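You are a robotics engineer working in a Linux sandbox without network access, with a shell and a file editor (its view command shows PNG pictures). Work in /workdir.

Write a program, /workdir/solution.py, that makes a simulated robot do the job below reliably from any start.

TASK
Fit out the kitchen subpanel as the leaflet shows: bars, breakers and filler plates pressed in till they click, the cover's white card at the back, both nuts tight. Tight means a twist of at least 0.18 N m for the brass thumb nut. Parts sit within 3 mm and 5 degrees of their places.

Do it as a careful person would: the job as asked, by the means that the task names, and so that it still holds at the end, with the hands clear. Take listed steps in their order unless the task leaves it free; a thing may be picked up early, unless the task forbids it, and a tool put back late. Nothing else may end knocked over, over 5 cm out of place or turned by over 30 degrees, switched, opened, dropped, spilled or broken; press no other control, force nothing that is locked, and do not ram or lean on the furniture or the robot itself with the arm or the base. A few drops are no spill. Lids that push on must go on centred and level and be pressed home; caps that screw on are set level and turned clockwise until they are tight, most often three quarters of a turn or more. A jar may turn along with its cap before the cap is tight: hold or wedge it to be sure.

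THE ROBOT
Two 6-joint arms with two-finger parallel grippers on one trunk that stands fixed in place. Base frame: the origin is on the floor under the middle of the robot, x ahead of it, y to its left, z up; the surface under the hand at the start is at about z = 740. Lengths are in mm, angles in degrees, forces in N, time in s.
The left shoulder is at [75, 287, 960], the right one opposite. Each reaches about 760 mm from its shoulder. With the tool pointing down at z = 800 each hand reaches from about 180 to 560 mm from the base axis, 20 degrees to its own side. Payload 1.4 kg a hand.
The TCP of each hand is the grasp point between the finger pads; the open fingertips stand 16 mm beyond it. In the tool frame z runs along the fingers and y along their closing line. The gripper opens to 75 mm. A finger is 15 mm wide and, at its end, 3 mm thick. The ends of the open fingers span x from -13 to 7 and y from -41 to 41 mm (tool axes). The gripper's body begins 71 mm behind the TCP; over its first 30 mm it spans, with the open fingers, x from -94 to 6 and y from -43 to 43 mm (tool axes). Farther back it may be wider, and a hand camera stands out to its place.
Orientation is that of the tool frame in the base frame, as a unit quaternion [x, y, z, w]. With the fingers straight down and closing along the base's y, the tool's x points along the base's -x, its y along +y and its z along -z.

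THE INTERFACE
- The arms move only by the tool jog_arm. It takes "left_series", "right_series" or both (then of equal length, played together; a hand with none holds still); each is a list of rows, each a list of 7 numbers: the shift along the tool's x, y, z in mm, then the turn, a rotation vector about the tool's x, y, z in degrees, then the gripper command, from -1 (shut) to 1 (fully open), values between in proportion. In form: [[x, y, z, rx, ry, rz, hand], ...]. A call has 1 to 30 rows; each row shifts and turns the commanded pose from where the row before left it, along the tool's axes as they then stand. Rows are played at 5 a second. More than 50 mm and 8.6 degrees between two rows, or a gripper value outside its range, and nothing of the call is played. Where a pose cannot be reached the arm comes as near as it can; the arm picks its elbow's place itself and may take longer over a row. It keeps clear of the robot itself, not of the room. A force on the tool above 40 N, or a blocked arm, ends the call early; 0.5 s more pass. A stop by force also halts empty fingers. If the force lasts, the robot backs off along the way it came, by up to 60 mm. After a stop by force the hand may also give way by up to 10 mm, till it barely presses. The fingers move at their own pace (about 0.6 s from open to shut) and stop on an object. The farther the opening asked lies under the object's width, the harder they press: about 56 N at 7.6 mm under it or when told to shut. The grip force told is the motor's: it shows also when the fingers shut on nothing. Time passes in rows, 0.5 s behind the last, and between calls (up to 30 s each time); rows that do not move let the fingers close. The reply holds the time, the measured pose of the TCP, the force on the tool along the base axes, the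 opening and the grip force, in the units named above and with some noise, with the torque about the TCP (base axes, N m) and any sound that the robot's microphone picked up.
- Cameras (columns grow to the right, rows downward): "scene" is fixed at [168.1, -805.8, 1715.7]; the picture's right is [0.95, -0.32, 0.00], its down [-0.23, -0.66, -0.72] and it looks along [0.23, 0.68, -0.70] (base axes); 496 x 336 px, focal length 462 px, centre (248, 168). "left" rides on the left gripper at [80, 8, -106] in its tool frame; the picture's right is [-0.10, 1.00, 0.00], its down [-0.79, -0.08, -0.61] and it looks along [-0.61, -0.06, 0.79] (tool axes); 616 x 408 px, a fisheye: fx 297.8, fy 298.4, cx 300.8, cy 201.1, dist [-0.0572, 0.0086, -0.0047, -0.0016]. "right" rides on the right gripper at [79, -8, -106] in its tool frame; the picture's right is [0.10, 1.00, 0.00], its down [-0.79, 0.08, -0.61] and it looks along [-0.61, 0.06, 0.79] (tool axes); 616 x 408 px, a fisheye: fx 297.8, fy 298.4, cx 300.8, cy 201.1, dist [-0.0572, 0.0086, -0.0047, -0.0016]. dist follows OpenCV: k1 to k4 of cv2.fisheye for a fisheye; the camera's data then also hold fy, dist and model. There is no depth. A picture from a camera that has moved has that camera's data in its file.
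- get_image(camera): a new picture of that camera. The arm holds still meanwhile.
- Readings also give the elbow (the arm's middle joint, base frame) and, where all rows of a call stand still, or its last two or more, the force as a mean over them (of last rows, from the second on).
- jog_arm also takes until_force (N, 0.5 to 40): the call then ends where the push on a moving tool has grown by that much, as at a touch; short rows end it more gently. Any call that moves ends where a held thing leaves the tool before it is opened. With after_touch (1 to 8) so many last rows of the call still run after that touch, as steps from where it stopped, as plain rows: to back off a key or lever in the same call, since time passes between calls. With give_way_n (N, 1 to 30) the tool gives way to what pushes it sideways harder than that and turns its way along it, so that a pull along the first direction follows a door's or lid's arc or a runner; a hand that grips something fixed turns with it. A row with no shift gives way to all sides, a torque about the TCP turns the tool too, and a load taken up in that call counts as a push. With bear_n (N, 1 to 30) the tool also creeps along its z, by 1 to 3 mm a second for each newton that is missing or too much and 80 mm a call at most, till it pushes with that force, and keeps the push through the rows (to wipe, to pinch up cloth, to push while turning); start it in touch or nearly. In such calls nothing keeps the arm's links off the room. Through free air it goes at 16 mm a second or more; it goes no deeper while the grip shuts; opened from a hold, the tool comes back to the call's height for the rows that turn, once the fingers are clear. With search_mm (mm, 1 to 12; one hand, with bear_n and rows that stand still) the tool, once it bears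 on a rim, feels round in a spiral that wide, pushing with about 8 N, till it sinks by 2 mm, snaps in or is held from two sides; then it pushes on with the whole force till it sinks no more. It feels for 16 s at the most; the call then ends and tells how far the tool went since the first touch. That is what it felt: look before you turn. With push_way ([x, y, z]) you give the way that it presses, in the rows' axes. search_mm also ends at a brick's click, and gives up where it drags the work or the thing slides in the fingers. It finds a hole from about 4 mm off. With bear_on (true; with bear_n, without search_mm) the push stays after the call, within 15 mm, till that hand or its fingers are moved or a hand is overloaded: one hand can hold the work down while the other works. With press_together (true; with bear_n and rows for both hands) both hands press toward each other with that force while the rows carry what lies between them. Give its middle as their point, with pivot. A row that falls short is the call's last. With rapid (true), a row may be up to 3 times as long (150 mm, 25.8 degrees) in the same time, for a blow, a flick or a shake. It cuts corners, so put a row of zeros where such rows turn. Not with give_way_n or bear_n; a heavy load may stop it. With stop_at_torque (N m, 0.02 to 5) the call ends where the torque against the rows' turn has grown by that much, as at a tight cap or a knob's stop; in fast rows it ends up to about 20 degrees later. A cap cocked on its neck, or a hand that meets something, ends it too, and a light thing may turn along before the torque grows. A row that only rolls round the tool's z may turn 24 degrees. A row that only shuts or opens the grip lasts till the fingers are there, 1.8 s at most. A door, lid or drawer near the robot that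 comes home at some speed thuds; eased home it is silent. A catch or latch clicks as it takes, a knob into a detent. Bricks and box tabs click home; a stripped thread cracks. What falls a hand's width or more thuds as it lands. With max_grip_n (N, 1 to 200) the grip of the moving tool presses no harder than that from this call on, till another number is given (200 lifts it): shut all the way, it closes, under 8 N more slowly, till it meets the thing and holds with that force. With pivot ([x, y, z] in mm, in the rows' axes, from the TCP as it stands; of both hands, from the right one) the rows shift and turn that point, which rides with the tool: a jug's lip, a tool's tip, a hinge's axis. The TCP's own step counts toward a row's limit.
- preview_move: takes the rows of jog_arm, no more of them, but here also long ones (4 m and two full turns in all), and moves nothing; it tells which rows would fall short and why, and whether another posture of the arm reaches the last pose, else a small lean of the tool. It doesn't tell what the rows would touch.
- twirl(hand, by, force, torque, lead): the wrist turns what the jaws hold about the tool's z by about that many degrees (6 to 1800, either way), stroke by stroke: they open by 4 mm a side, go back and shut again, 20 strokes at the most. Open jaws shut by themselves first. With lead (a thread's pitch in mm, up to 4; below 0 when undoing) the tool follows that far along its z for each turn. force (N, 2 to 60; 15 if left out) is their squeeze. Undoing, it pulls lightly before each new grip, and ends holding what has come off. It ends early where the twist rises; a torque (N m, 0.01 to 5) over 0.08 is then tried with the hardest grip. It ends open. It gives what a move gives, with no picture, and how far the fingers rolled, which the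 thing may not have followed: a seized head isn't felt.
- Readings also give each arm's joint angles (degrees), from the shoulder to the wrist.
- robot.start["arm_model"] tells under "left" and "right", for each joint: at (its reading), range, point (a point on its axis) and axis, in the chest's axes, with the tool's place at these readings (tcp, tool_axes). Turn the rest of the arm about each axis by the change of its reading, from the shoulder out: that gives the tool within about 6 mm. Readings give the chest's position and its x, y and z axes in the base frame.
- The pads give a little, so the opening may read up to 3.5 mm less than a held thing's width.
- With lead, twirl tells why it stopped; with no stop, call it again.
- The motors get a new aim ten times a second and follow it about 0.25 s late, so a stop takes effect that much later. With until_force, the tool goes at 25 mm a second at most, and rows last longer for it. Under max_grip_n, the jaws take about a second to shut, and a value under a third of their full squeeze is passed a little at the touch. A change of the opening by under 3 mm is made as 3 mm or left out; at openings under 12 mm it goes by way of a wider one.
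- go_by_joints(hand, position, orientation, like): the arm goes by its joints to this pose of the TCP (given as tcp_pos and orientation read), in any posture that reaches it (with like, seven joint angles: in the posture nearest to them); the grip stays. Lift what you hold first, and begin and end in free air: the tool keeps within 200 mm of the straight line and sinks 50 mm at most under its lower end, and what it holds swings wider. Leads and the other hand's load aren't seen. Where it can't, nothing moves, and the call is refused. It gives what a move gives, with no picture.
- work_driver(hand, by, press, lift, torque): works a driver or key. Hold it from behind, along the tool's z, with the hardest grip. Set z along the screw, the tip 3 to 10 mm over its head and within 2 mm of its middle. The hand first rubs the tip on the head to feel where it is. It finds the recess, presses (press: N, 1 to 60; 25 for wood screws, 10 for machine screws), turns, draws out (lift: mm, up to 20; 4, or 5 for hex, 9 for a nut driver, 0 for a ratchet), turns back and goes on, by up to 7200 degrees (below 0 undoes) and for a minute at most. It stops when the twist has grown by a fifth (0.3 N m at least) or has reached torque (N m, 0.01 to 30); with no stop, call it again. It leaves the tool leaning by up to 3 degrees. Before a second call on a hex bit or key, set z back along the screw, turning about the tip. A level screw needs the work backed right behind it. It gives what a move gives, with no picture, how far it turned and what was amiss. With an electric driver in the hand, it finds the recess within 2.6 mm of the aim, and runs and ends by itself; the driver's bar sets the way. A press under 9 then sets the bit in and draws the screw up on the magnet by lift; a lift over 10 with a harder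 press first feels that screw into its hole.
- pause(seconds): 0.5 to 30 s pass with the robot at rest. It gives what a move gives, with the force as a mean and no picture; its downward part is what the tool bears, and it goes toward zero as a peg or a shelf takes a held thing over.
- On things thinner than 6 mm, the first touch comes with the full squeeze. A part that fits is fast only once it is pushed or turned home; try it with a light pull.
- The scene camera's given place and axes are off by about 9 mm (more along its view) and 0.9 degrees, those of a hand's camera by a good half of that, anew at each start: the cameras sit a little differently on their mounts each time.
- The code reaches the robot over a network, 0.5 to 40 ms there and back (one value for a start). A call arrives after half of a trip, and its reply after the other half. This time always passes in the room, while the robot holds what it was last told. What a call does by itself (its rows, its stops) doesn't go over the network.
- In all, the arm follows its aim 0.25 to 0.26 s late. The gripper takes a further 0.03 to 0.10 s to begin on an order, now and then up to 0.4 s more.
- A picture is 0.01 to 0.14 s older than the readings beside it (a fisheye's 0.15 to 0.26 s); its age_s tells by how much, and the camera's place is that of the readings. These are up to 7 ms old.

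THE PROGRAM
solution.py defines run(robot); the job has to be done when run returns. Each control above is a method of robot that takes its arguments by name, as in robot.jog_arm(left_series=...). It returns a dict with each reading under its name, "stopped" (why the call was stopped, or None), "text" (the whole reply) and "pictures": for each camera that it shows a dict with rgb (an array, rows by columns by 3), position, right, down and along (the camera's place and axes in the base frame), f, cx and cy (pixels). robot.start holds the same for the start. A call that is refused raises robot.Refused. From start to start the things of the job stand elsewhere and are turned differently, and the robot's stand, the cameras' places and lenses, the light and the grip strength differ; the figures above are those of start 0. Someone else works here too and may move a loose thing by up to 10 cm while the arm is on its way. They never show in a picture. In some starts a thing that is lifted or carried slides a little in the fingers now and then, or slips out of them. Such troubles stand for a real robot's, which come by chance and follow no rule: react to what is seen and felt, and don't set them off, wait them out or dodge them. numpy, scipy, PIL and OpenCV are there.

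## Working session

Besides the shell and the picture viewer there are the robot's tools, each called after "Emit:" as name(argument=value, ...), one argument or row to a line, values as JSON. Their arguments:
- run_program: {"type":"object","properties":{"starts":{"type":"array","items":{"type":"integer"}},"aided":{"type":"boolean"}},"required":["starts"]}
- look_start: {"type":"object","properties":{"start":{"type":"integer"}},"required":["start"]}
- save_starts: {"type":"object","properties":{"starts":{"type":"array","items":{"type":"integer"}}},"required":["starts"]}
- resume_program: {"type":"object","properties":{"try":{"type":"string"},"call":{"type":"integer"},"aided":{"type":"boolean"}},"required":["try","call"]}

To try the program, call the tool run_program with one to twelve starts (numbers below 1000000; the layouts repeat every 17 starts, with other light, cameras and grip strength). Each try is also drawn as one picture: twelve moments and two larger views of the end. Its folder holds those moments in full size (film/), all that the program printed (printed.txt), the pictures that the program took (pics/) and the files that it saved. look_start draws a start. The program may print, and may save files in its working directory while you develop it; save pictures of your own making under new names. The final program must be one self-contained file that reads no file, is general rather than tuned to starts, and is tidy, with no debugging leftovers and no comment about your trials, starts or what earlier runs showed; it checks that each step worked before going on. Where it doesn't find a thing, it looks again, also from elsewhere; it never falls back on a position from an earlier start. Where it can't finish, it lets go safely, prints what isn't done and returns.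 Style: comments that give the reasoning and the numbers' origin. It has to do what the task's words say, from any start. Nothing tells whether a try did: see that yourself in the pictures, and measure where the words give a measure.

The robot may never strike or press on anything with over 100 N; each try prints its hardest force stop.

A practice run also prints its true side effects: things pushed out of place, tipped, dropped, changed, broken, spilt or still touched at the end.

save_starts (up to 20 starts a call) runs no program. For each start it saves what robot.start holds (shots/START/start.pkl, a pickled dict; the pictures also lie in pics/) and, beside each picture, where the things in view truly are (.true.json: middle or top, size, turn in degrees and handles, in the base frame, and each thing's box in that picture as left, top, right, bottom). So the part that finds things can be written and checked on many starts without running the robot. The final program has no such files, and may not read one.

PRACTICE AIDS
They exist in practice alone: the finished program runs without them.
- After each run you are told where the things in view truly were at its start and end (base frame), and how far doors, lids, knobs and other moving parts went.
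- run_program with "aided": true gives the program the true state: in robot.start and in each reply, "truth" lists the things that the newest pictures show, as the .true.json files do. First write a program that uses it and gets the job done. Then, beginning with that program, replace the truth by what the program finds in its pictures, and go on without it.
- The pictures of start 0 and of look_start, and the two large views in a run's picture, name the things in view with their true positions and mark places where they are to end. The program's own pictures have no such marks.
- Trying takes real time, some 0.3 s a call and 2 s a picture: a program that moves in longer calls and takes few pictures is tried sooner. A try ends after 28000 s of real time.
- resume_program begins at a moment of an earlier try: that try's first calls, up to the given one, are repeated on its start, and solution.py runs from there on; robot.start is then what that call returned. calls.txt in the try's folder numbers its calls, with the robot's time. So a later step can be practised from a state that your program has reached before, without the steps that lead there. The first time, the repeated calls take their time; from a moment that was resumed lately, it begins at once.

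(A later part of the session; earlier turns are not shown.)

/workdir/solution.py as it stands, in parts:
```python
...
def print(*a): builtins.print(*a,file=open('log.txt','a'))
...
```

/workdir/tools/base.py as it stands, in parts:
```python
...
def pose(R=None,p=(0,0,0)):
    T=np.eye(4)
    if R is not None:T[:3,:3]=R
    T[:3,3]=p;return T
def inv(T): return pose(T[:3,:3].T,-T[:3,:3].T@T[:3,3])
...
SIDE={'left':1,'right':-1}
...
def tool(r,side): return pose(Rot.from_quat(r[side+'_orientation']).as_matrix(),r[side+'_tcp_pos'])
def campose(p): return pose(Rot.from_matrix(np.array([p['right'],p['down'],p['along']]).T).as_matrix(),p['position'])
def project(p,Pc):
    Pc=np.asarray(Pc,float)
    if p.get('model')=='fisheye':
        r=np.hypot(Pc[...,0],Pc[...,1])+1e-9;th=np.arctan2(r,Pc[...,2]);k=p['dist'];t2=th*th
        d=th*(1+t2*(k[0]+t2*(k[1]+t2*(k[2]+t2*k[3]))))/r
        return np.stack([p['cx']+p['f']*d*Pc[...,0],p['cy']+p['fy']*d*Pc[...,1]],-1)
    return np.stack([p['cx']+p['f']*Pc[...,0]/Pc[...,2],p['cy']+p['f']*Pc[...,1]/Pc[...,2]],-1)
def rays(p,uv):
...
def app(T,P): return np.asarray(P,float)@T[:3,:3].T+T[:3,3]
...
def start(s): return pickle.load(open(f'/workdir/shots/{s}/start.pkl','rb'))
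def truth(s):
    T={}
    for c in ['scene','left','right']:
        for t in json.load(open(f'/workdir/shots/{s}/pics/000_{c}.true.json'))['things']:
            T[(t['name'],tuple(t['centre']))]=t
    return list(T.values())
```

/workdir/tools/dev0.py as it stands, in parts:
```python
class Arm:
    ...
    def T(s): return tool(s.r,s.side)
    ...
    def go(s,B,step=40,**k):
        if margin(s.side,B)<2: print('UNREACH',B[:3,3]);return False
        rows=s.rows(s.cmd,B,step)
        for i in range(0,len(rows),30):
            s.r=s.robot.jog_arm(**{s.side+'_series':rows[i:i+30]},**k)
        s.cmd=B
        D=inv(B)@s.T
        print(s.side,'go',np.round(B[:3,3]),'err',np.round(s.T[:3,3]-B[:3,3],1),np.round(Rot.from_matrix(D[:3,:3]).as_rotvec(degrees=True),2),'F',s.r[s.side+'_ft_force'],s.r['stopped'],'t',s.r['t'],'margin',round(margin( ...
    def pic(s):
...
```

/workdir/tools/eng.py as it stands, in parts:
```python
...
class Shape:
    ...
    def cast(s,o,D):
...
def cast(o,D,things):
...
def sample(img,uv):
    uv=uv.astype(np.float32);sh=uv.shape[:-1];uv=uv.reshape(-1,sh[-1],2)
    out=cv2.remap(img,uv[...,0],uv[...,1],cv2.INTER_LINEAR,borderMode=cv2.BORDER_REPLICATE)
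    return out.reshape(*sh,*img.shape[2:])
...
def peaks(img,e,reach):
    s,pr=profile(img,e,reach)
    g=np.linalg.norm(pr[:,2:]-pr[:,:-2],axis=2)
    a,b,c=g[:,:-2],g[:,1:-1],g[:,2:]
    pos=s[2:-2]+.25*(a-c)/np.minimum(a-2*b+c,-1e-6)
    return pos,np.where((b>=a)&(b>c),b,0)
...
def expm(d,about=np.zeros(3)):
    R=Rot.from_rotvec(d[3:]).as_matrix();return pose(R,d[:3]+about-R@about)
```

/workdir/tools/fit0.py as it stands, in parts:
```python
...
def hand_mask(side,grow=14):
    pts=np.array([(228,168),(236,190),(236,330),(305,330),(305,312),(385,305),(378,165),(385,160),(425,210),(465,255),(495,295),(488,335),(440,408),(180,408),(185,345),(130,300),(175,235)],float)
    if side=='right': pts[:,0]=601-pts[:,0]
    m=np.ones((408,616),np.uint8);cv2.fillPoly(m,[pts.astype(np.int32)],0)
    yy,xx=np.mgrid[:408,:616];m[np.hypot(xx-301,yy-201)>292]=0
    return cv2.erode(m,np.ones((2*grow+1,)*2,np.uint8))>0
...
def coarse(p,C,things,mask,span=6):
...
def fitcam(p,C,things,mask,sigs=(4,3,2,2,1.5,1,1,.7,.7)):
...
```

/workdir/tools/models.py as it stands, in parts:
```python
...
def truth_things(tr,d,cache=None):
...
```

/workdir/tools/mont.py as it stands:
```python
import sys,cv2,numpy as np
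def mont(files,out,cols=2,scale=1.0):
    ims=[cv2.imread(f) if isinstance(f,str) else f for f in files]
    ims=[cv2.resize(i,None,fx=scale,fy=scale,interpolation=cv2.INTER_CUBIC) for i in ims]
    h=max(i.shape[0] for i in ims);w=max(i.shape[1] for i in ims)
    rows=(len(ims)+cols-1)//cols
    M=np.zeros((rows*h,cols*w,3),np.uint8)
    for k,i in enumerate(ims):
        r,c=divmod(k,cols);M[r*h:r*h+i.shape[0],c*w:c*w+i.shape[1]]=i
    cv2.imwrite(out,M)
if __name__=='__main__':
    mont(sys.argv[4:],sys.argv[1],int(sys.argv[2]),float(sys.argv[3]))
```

View /workdir/v/a.png

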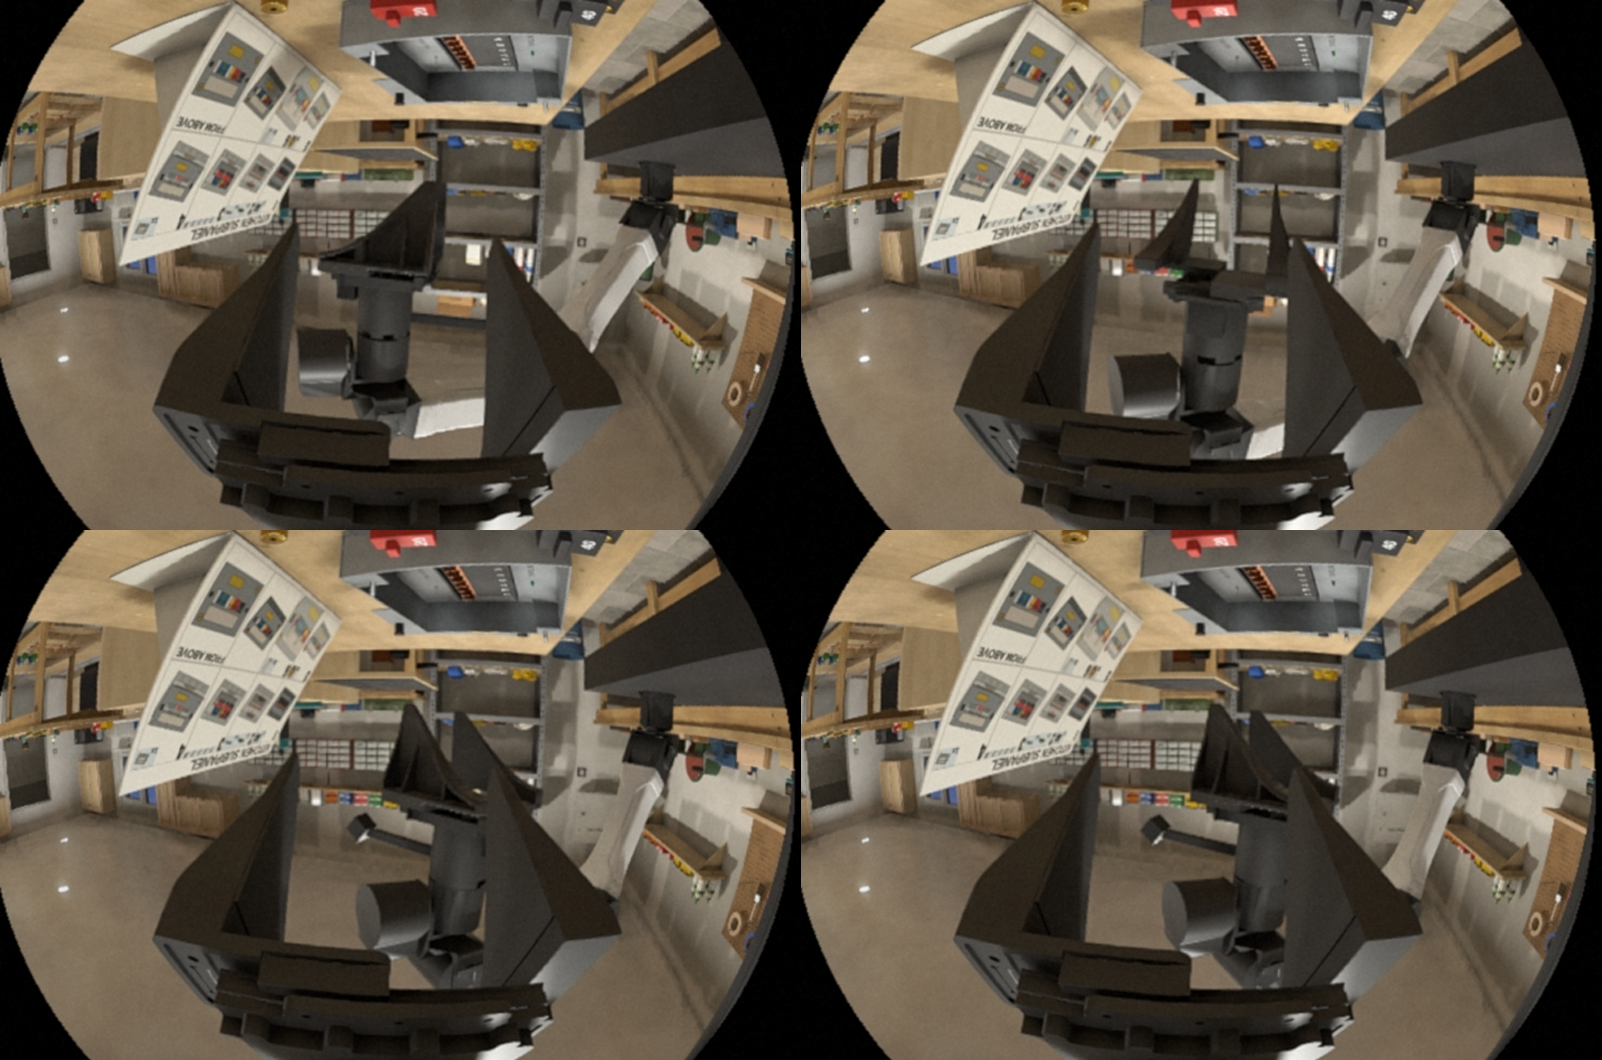

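View /workdir/v/b.png

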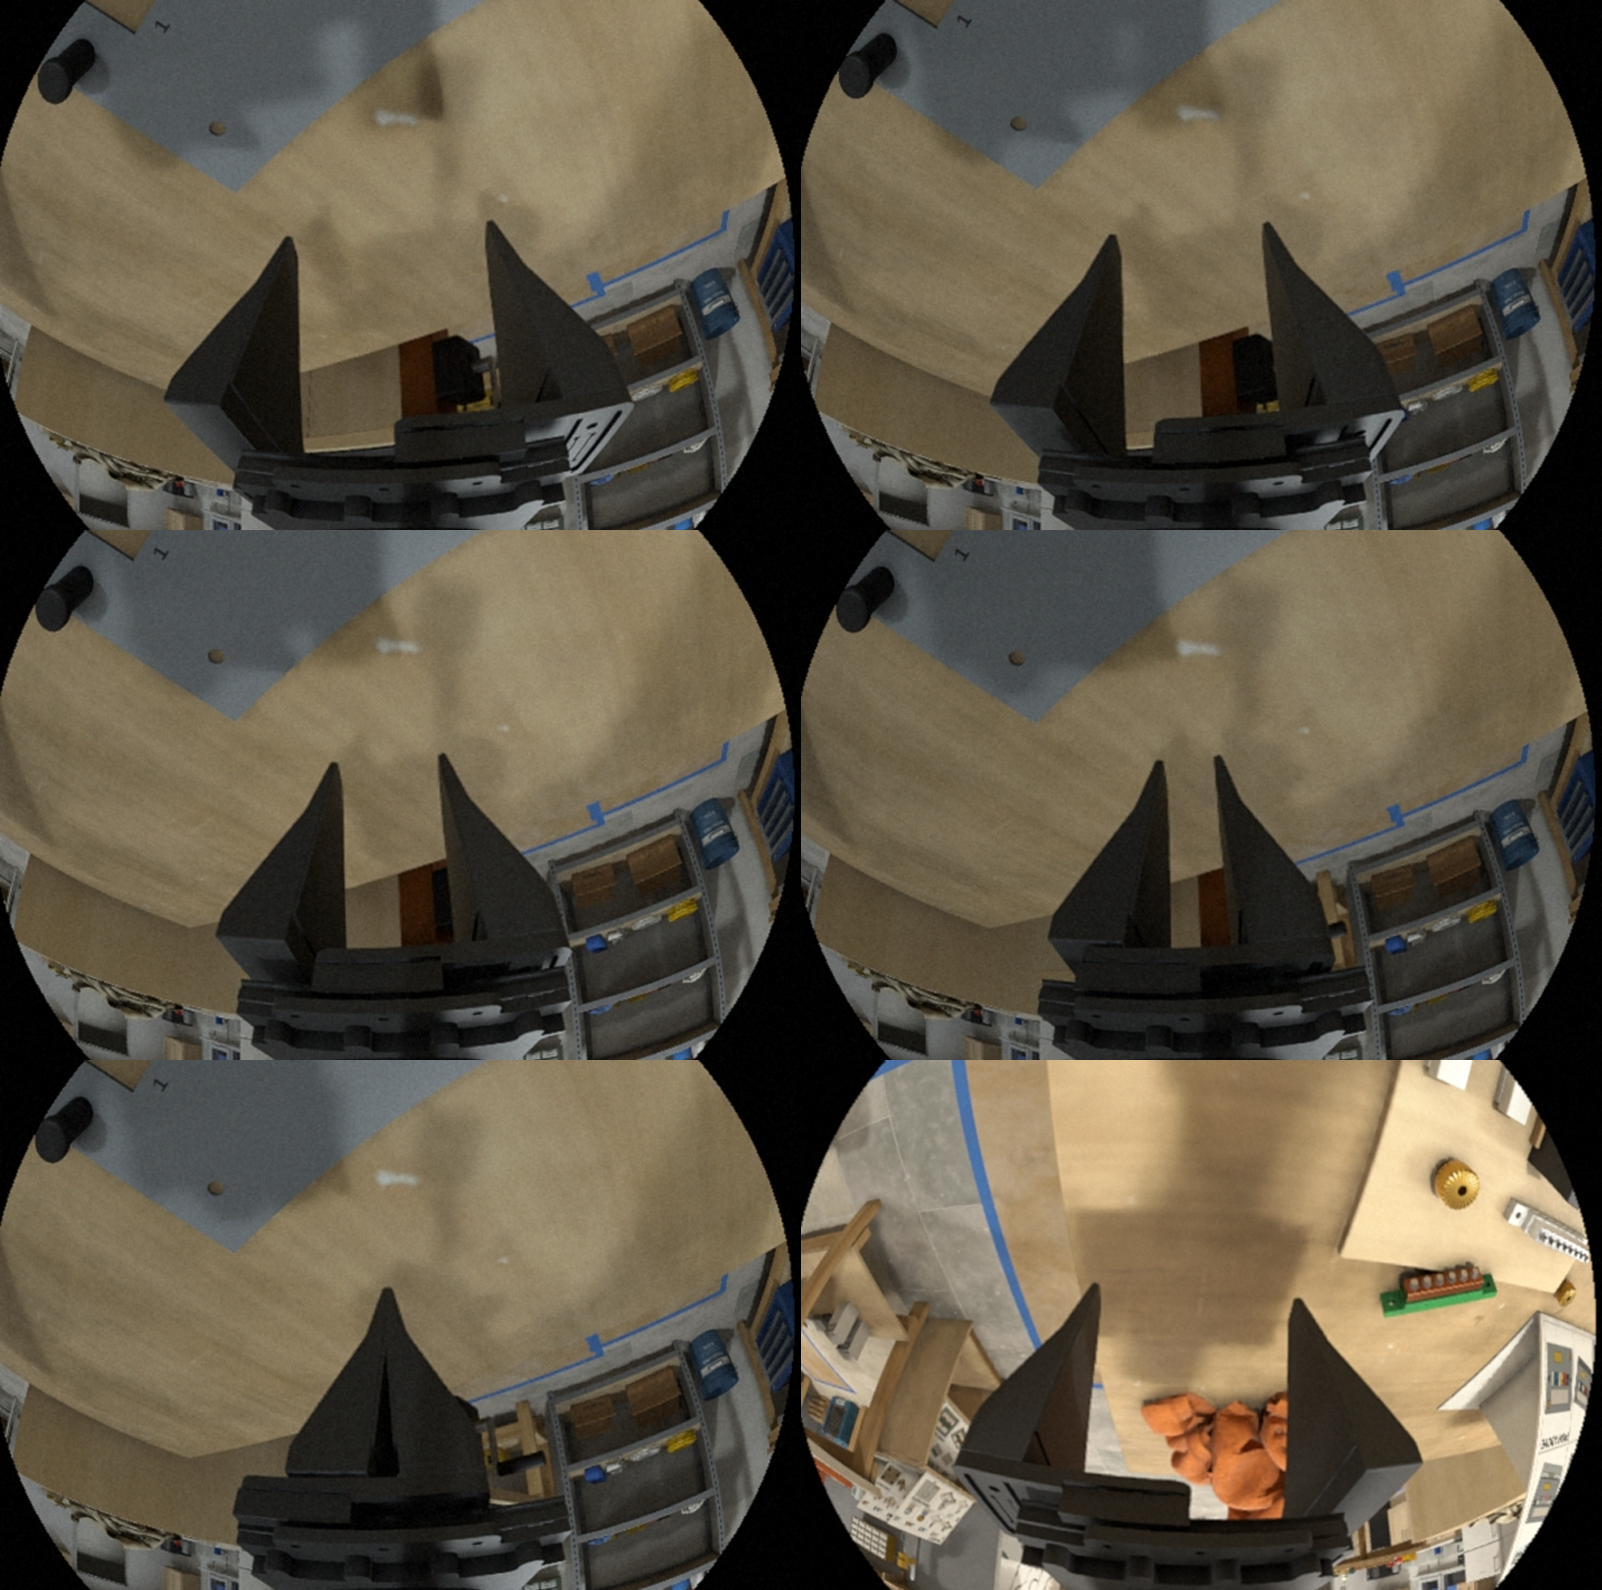

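```bash
cd /workdir; cat > tools/t5.py <<'E'
from base import *
import mont
L=pickle.load(open('/workdir/runs/006_start5/log.pkl','rb'))
print([(e['tag'],e['side']) for e in L])
ims=[]
for e in L:
    if not e['tag'].startswith('side'): continue
    p=e['pic'];C=campose(p);T=tool(e['r'],'left')
    print(e['tag'],np.round(T,2),np.round(inv(T)@C,1)[:3,3],e['r']['left_grip_width'])
    # orthographic-like resample onto the tool plane facing the camera
    c=(inv(T)@C)[:3,3];ax=0 if abs(c[0])<abs(c[1]) else 1
    u,w=np.meshgrid(np.arange(-130,110,.25),np.arange(-190,50,.25))
    P=np.zeros(u.shape+(3,));P[...,ax]=u;P[...,2]=w
    if ax==0: P[...,1]=np.sign(c[1])*38
    uv=project(p,app(inv(C)@T,P)).astype(np.float32)
    im=cv2.remap(p['rgb'][...,::-1],uv[...,0],uv[...,1],cv2.INTER_CUBIC);im=(255*(im/255.)**.55).astype(np.uint8)
    for k in range(0,960,80): im[k,::4]=(0,255,255);im[::4,k]=(0,255,255)
    ims.append(im)
mont.mont(ims[:2],'/workdir/v/a.png',2,1)
E
cd tools; python t5.py
```

```text
[('own', 'left'), ('own', 'left'), ('own', 'left'), ('own', 'left'), ('own', 'left'), ('own', 'right'), ('own', 'right'), ('own', 'right'), ('own', 'right'), ('own', 'right'), ('side0', 'right'), ('side-90', 'right'), ('side-150', 'right'), ('side60', 'right')]
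side0 [[-1.000e+00  0.000e+00  0.000e+00  3.977e+02]
 [-0.000e+00  1.000e+00 -1.000e-02  6.050e+01]
 [-0.000e+00 -1.000e-02 -1.000e+00  9.404e+02]
 [ 0.000e+00  0.000e+00  0.000e+00  1.000e+00]] [  43.6 -359.2   10.3] 74.8
side-90 [[-1.000e-02  1.000e+00 -0.000e+00  4.002e+02]
 [ 1.000e+00  1.000e-02  0.000e+00  5.970e+01]
 [ 0.000e+00 -0.000e+00 -1.000e+00  9.390e+02]
 [ 0.000e+00  0.000e+00  0.000e+00  1.000e+00]] [-358.2  -48.2    4.8] 74.8
side-150 [[ 8.600e-01  5.000e-01 -1.000e-02  3.992e+02]
 [ 5.000e-01 -8.600e-01  1.000e-02  6.000e+01]
 [-0.000e+00 -1.000e-02 -1.000e+00  9.384e+02]
 [ 0.000e+00  0.000e+00  0.000e+00  1.000e+00]] [-219.1  287.6    3.5] 74.8
side60 [[ 9.300e-01  3.700e-01 -0.000e+00  3.985e+02]
 [ 3.700e-01 -9.300e-01  1.000e-02  5.880e+01]
 [-0.000e+00 -1.000e-02 -1.000e+00  9.372e+02]
 [ 0.000e+00  0.000e+00  0.000e+00  1.000e+00]] [-174.6  315.1    2.6] 74.8
```

View /workdir/v/a.png

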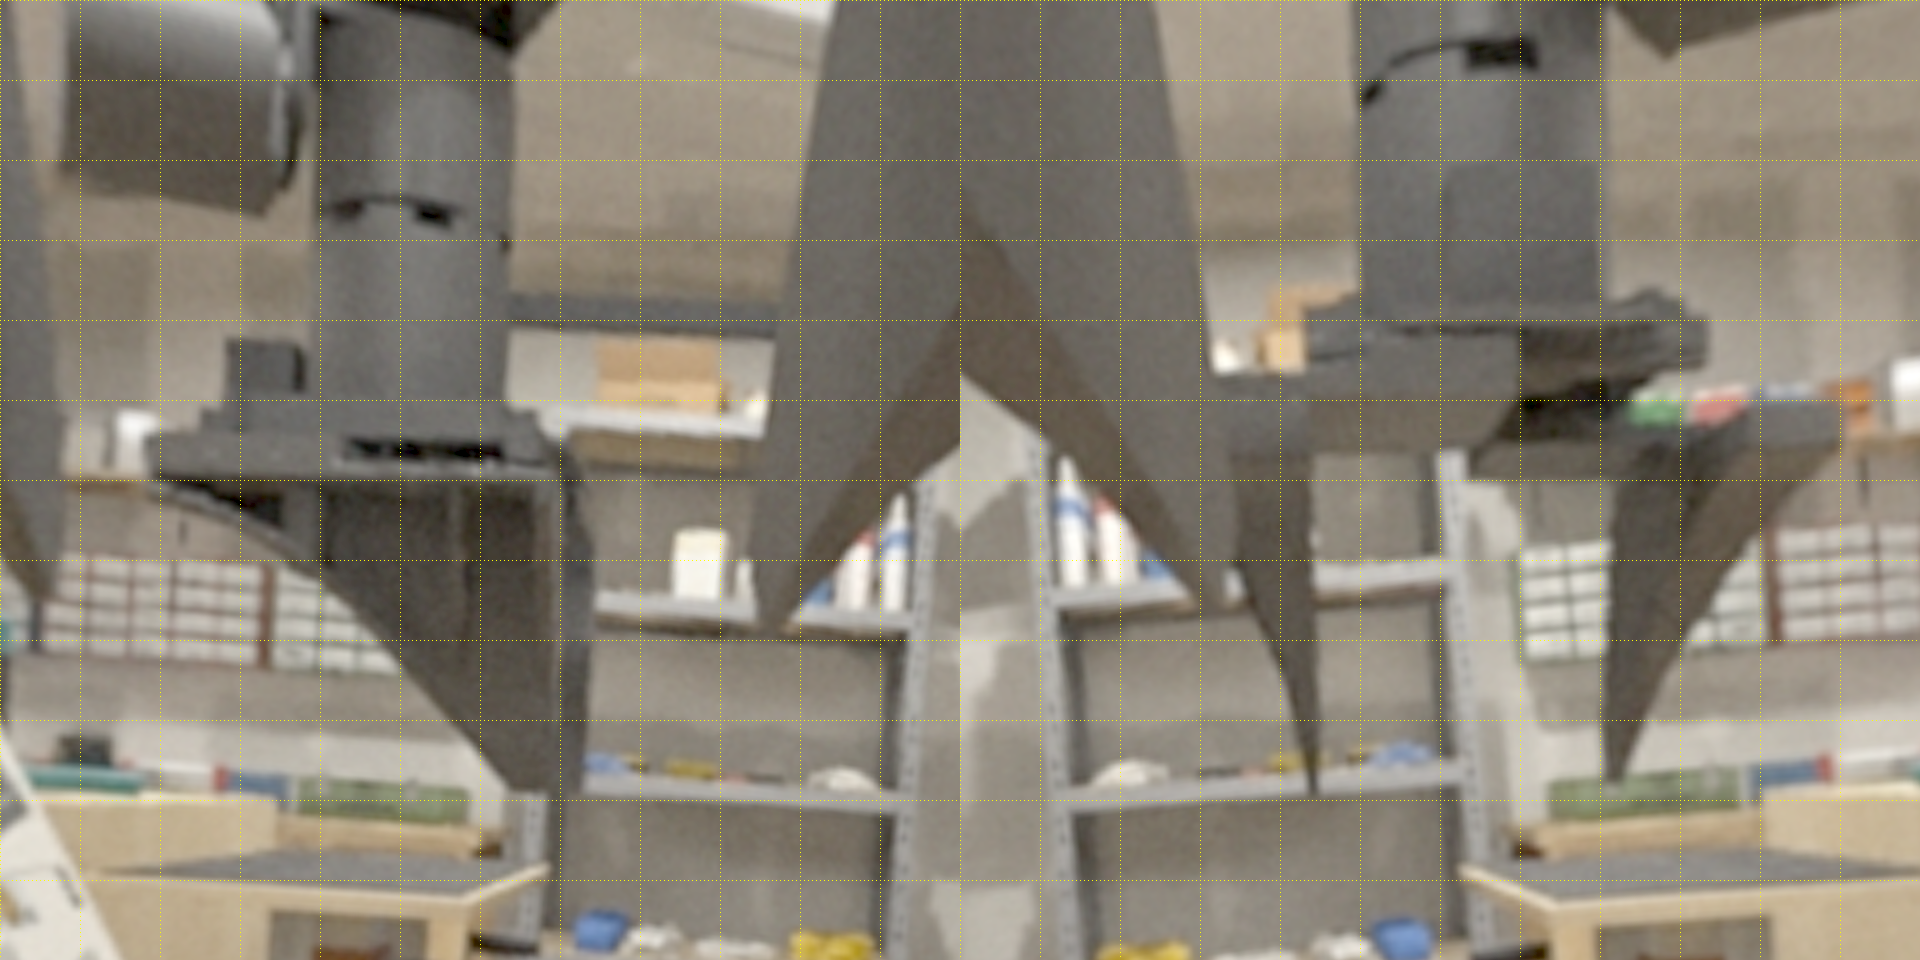

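```bash
cd /workdir; cat > tools/t6.py <<'E'
from base import *
import mont
L=pickle.load(open('/workdir/runs/006_start5/log.pkl','rb'))
ims=[]
for k in (0,4,5,9):
    e=L[k];p=e['pic'];side=e['side'];w=e['r'][side+'_grip_width']
    Mo=inv(tool(e['r'],side))@campose(p);print(side,np.round(Mo,4).tolist())
    x0=130 if k in(0,5) else 160
    im=p['rgb'][140:330,x0:x0+290 if k in (4,9) else x0+350,::-1];im=(255*(im/255.)**.55).astype(np.uint8)
    z=3;im=cv2.resize(im,None,fx=z,fy=z,interpolation=cv2.INTER_CUBIC)
    for s in (-1,1):
        for P in ([(7,3,16),(7,5,0),(7,9,-15),(7,15,-30),(7,22,-52)],[(7,3,16),(7,0,16),(-3,0,16),(-30,0,-14.5),(-50,0,-39.5)],[(7,0,16),(7,0,-50)]):
            P=np.array(P,float);P[:,1]=s*(P[:,1]+w/2)
            uv=(project(p,app(inv(Mo),P))-[x0,140]+.5)*z-.5
            cv2.polylines(im,[np.round(uv).astype(np.int32)],False,(0,255,255),1)
    ims.append(im)
mont.mont(ims,'/workdir/v/a.png',2,1)
E
cd tools; python t6.py
```

```text
left [[-0.0967, -0.7861, -0.6104, 80.3385], [0.9953, -0.0774, -0.0581, 7.9604], [-0.0016, -0.6132, 0.7899, -105.7896], [0.0, 0.0, 0.0, 1.0]]
left [[-0.0982, -0.7866, -0.6096, 80.0774], [0.9952, -0.0786, -0.059, 7.9334], [-0.0015, -0.6125, 0.7905, -106.0304], [0.0, 0.0, 0.0, 1.0]]
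right [[0.0978, -0.7873, -0.6087, 79.4672], [0.9952, 0.077, 0.0603, -8.5432], [-0.0006, -0.6117, 0.7911, -105.4266], [0.0, 0.0, 0.0, 1.0]]
right [[0.097, -0.7878, -0.6082, 79.5886], [0.9953, 0.0769, 0.0591, -8.3595], [0.0002, -0.6111, 0.7915, -105.4919], [0.0, 0.0, 0.0, 1.0]]
```

View /workdir/v/a.png

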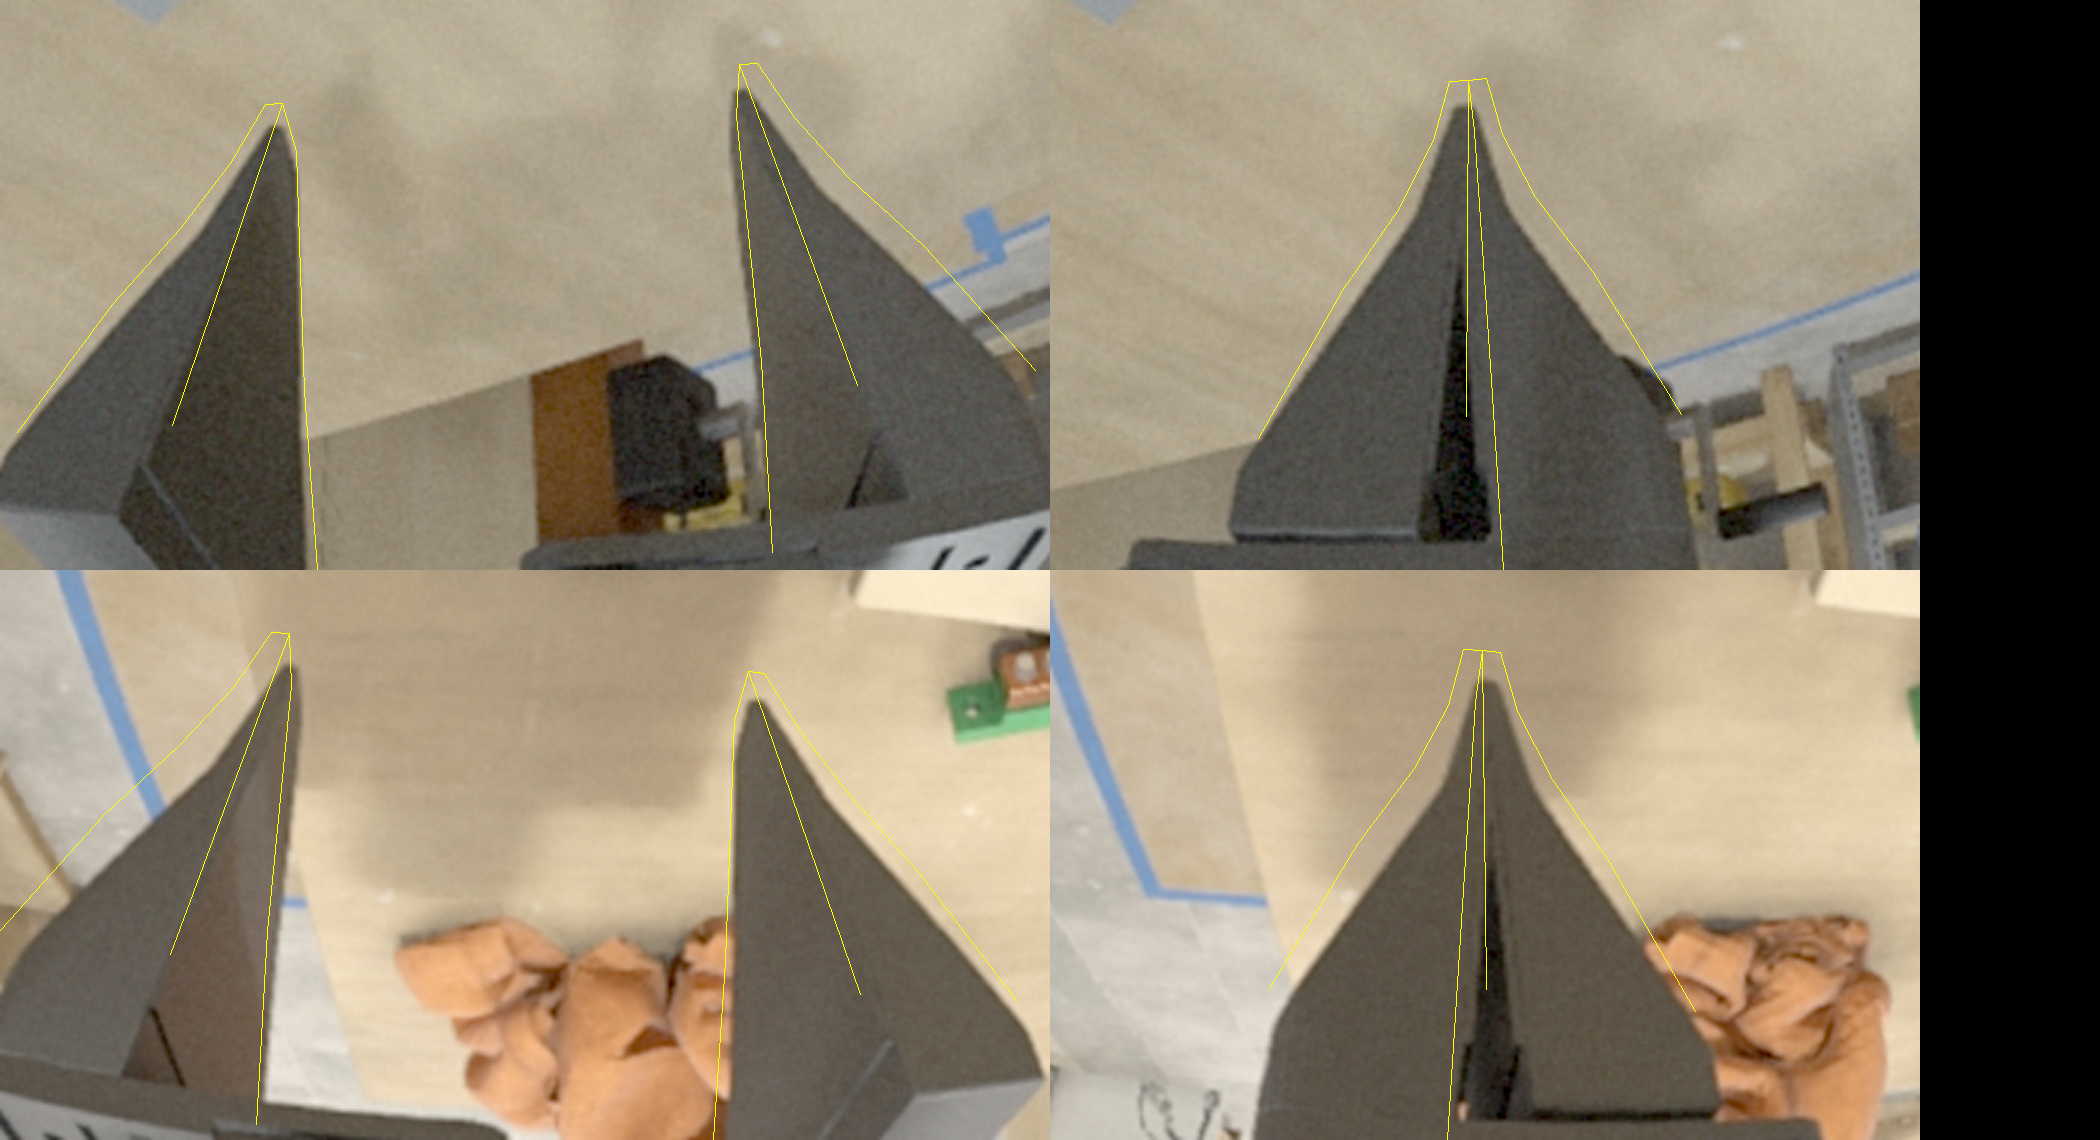

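```bash
cd /workdir; cat > tools/finger.py <<'E'
from eng import *
import mont
from scipy.optimize import least_squares
np.set_printoptions(precision=2,suppress=True,linewidth=170)
def nominal(side):
    s=SIDE[side]
    return pose(Rot.from_matrix([[-.0975*s,-.787,-.6093],[.9952,-.0777*s,-.0592*s],[-.0008*s,-.612,.7908]]).as_matrix(),[79.6,7.9*s,-105.7])
data=[]
for s in range(17):
    r=start(s)
    for side in SIDE: data.append(((s,side),r['pictures'][side],r[side+'_grip_width']))
for e in pickle.load(open('/workdir/runs/006_start5/log.pkl','rb'))[:10]: data.append(((5,e['side']),e['pic'],e['r'][e['side']+'_grip_width']))
keys=sorted({d[0] for d in data});ZO=np.array([0,4,10,18,24,30,40,50,58.]);ZI=np.array([0,3,12,25,45.])
# g: xtip,ztip, front slope, t[9], xb[5], gap[5]
g0=np.r_[3,14,.07,[1.5,2,3,4.3,6,8.5,13,17,20],[-8,-11,-19,-30,-47],[0,0,0,0,0]]
def contour(g,w,s):
    O=np.stack([g[0]+g[2]*ZO,g[3:12],g[1]-ZO],1);I=np.stack([g[12:17],g[17:22],g[1]-ZI],1)
    L=np.vstack([O[::-1],[[g[0],0,g[1]]],I]);L[:,1]=s*(L[:,1]+w/2)
    n=[5,6,6,4,4,4,4,2,2,3,2,4,6,6];P=[];Q=[]
    for k,m in enumerate(n):
        if w<10 and k>8: break
        t=(np.arange(m)[:,None]+.5)/m;P.append(L[k]*(1-t)+L[k+1]*t);Q.append(P[-1]+.01*(L[k+1]-L[k]))
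    return np.vstack(P),np.vstack(Q)
def proj(g,m,d):
    (st,side),p,w=d;Mi=inv(nominal(side)@expm(np.r_[m[:3],np.radians(m[3:])]))
    U=[];N=[]
    for s in (-1,1):
        P,Q=contour(g,w,s);u=project(p,app(Mi,P));t=project(p,app(Mi,Q))-u;t/=np.linalg.norm(t,axis=1,keepdims=True)
        U.append(u);N.append(-s*np.stack([-t[:,1],t[:,0]],1))
    return np.vstack(U),np.vstack(N)
for d in data: d[1]['img']=cv2.GaussianBlur(d[1]['rgb'].astype(np.float32),(0,0),.6)
g=g0.copy();ms={k:np.zeros(6) for k in keys}
for k in keys:
    d=next(d for d in data if d[0]==k);u,n=proj(g,ms[k],d);gray=np.log(d[1]['img'].mean(2)+10)
    sh=np.array(np.meshgrid(np.arange(-20,21),np.arange(-20,21))).reshape(2,-1).T
    sc=np.clip(sample(gray,u+sh[:,None]-2.5*n)-sample(gray,u+sh[:,None]+2.5*n),-.2,.4).sum(1)
    ms[k][:2]=-sh[sc.argmax()]*130/298
for it,sig in enumerate([3,2,2,1.5,1,1,.7,.7,.7,.7]):
    n_=len(g)+6*len(keys);H=np.zeros((n_,n_));b=np.zeros(n_);res=[]
    for d in data:
        k=keys.index(d[0]);m=ms[d[0]];u,n=proj(g,m,d);pos,gr=peaks(d[1]['img'],dict(uv=u,n=n),int(2.5*sig)+2)
        sc=gr/(gr+12)*np.exp(-.5*(pos/sig/1.3)**2);j=sc.argmax(1);r=np.arange(len(j));dd=pos[r,j];G=gr[r,j]
        wt=(G/(G+12))**2*(G>5)/(1+(dd/sig/.7)**2)*4
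        J=np.zeros((len(u),n_))
        for i in range(len(g)): J[:,i]=((proj(g+np.eye(len(g))[i]*.01,m,d)[0]-u)*n).sum(1)/.01
        for i in range(6): J[:,len(g)+6*k+i]=((proj(g,m+np.eye(6)[i]*.01,d)[0]-u)*n).sum(1)/.01
        H+=J.T@(J*wt[:,None]);b+=J.T@(wt*dd);res+=list(dd[G>10])
    pr=np.r_[1/np.r_[5,5,.1,[3]*9,[4]*5,.01,.05,.1,.5,1]**2,np.tile(1/np.array([3,3,3,.3,.3,.3])**2,len(keys))];x=np.r_[g-g0,np.concatenate([ms[k] for k in keys])]
    dx=np.linalg.solve(H+np.diag(pr),b-pr*x);g+=dx[:len(g)]
    for i,k in enumerate(keys): ms[k]+=dx[len(g)+6*i:][:6]
    print(it,1.48*np.median(np.abs(res)))
print(g);A=np.array([ms[k] for k in keys]);print(A.mean(0),A.std(0));print(A[:14])
print(np.sqrt(np.diag(np.linalg.inv(H+np.diag(pr))))[:34])
ims=[]
for d in data[:6]+data[34:35]+data[38:40]:
    im=cv2.resize((255*(d[1]['rgb'][140:310,130:480,::-1]/255.)**.55).astype(np.uint8),None,fx=2,fy=2,interpolation=cv2.INTER_CUBIC)
    for x,y in np.round((proj(g,ms[d[0]],d)[0]-[130,140]+.5)*2-.5).astype(int):
        if 0<=y<340 and 0<=x<700: im[y:y+2,x:x+2]=(0,0,255)
    ims.append(im)
mont.mont(ims,'/workdir/v/a.png',3,1)
pickle.dump((g,ms),open('/workdir/v/finger.pkl','wb'))
E
cd tools; time python finger.py
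```

```text
0 2.9693714089598506
1 0.780360790155828
2 0.3003328764438629
3 0.20968274235725404
4 0.18748509019613266
5 0.17641576647758483
6 0.1691301330924034
7 0.16537799060344696
8 0.15720689490437506
9 0.15229119271039962
[  5.    15.29   0.01   2.71   3.48   4.47   5.83   6.75   8.43  12.6   16.61  19.88  -5.77  -8.39 -16.84 -27.88 -45.85   0.     0.02   0.04   0.63   1.86]
[ 0.54  0.17  0.11 -0.01  0.12  0.15] [3.17 3.36 4.32 0.22 0.22 0.34]
[[-1.34  3.25  4.68 -0.2   0.05 -0.3 ]
 [ 0.68  5.78 -4.47 -0.03  0.21  0.22]
 [ 0.95 -0.16 -7.06 -0.02 -0.09 -0.42]
 [-1.53 -0.17  7.9   0.13 -0.02  0.27]
 [-0.99  1.3  -2.28  0.16  0.58  1.04]
 [ 5.8  -1.06 -1.79 -0.36  0.34  0.28]
 [ 7.47 -2.65 -0.53  0.48  0.38  0.14]
 [ 0.32 -5.57 -0.8  -0.05  0.51  0.35]
 [ 0.99 -0.12 -1.66 -0.07 -0.09 -0.15]
 [-2.7  -1.44 -0.67  0.29  0.29  0.7 ]
 [ 0.89 -1.96 -2.99  0.02  0.04 -0.3 ]
 [-0.22 -2.85 -2.6   0.01 -0.54  0.58]
 [ 1.6  -2.86  1.8  -0.11  0.2  -0.09]
 [ 2.14 -4.11 -3.98  0.04  0.28 -0.06]]
[0.51 0.52 0.   0.07 0.05 0.04 0.04 0.05 0.08 0.1  0.13 0.15 0.59 0.58 0.59 0.62 0.74 0.01 0.05 0.06 0.08 0.12 0.57 0.57 0.54 0.14 0.22 0.1  0.59 0.57 0.55 0.13 0.21
 0.1 ]
real	0m6.781s
user	0m12.592s
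sys	0m0.255s
```

View /workdir/v/a.png

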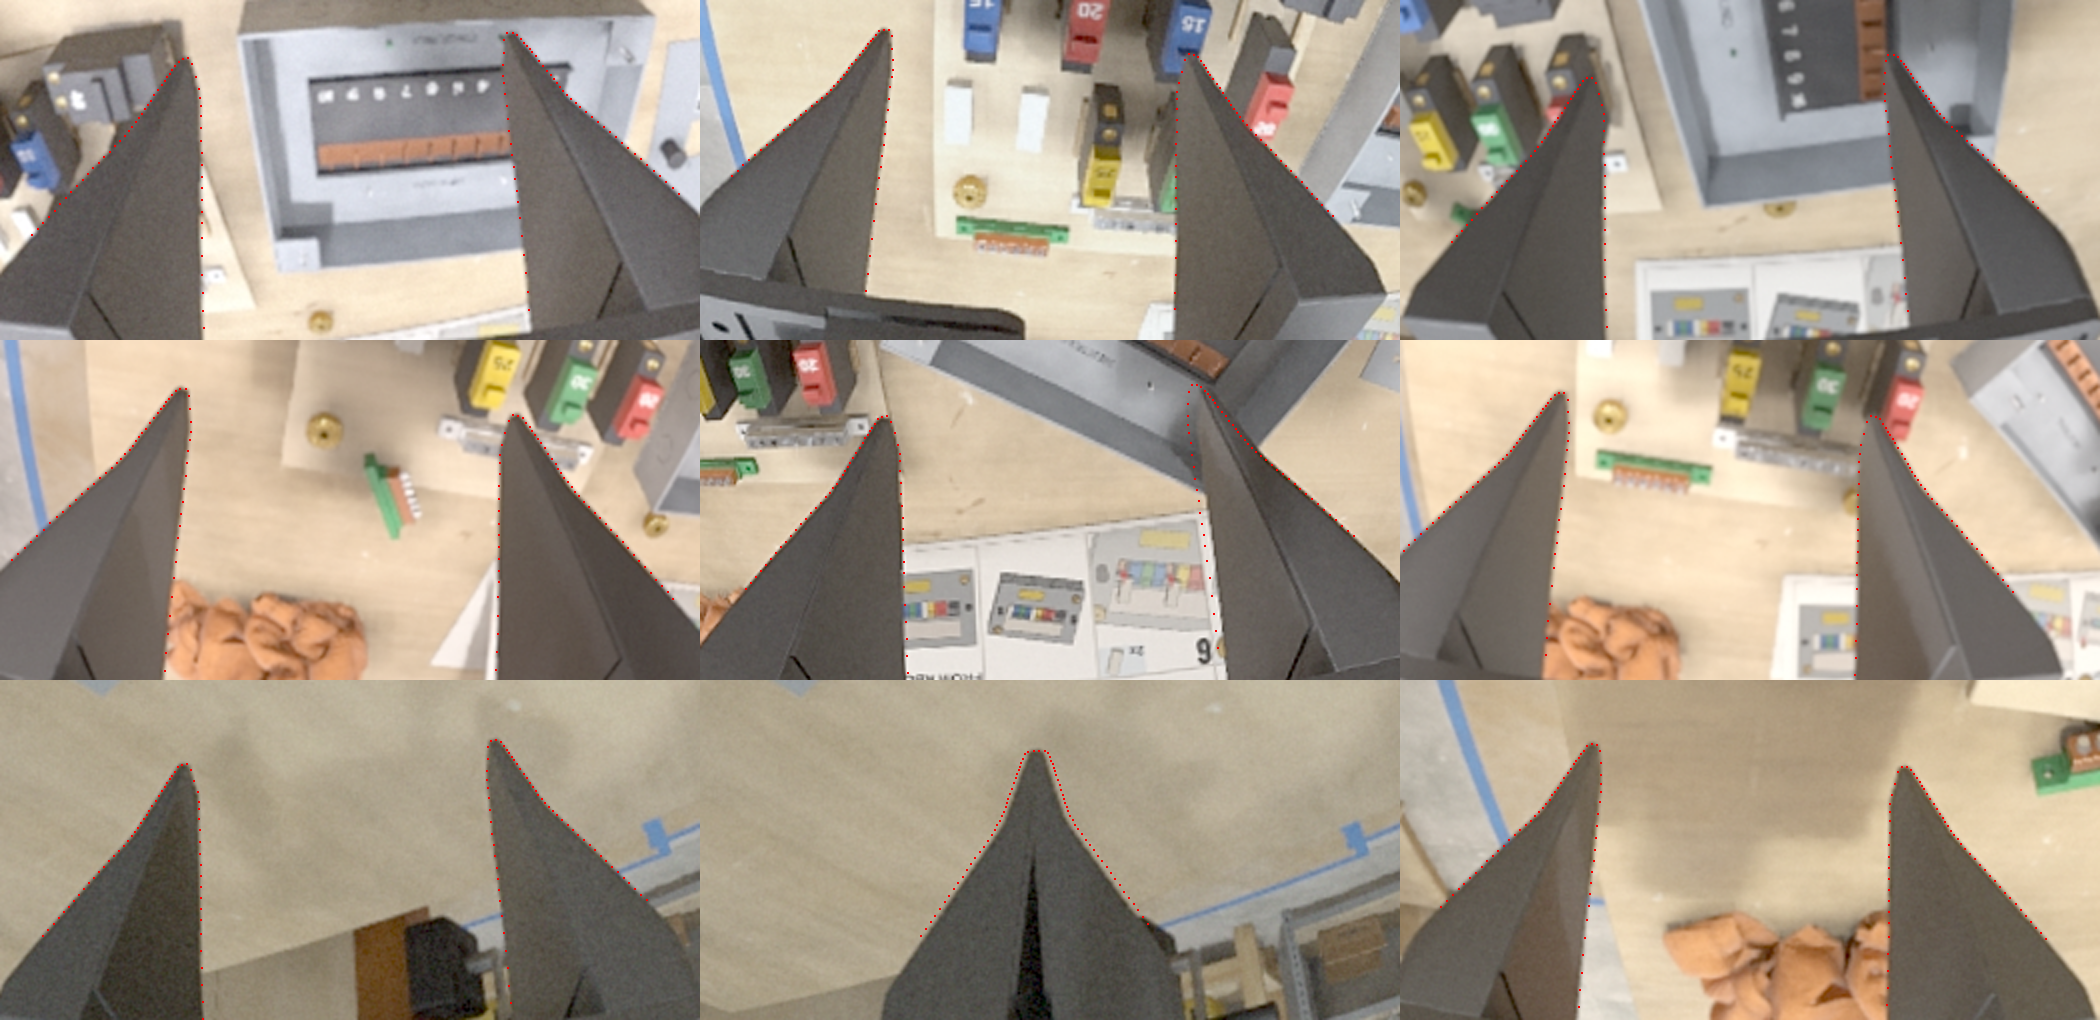

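```bash
cd /workdir
cat > tools/col0.py <<'E'
from fit0 import *
import mont,sys
d=json.load(open('/workdir/v/dim.json'));d.update(floor=2,H=55.5,plz=8.5,railz=14.5,busz=9.3,stabz=17.7,pinz=9.7,cz=9)
out=[];cache={}
for s in map(int,sys.argv[1:]):
    r=start(s);tr=[t for t in truth(s) if 'leaflet' not in t['name']];th=truth_things(tr,d,cache)
    for side in SIDE:
        p=r['pictures'][side];mask=hand_mask(side,16);C=coarse(p,campose(p),th,mask);C,q,n=fitcam(p,C,th,mask)
        yy,xx=np.mgrid[:408,:616];uv=np.stack([xx[mask],yy[mask]],1);D=rays(p,uv)@C[:3,:3].T
        dep,who,mat,nrm=cast(C[:3,3],D,th)
        lab=np.zeros((408,616),np.uint8);lab[mask]=mat
        up=np.zeros((408,616),np.float32);up[mask]=nrm[:,2]
        W=np.full((408,616),-1);W[mask]=who
        out.append(dict(s=s,side=side,q=q,lab=lab,up=up.astype(np.float16),who=W.astype(np.int8),names=[t.name for t in th],C=C));print(s,side,round(q,2),n,end=' | ')
pickle.dump(out,open('/workdir/v/col.pkl','wb'))
E
cd tools; time python col0.py $(seq 0 16)
python - <<'E'
from base import *
import mont
ims=[start(s)['pictures'][side]['rgb'][:260,:,::-1] for s in range(0,16) for side in ('right',)]
mont.mont(ims,'/workdir/v/a.png',3,1)
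E
```

```text
0 left 0.81 2121 | 0 right 0.86 2673 | 1 left 0.81 3036 | 1 right 0.84 2699 | 2 left 0.87 3208 | 2 right 0.77 2547 | 3 left 0.77 3114 | 3 right 0.91 2474 | 4 left 0.78 2639 | 4 right 0.86 1856 | 5 left 0.81 3042 | 5 right 0.83 2519 | 6 left 0.88 3086 | 6 right 0.83 2604 | 7 left 0.63 2682 | 7 right 0.9 2060 | 8 left 0.86 2493 | 8 right 0.88 2521 | 9 left 0.8 3039 | 9 right 0.86 2106 | 10 left 0.81 3122 | 10 right 0.9 2542 | 11 left 0.73 2872 | 11 right 0.87 2552 | 12 left 0.79 2495 | 12 right 0.82 2419 | 13 left 0.87 2370 | 13 right 0.89 2495 | 14 left 0.85 2311 | 14 right 0.89 1987 | 15 left 0.88 2817 | 15 right 0.83 2481 | 16 left 0.55 2310 | 16 right 0.9 2935 | 
real	0m29.167s
user	0m47.648s
sys	0m3.526s
```

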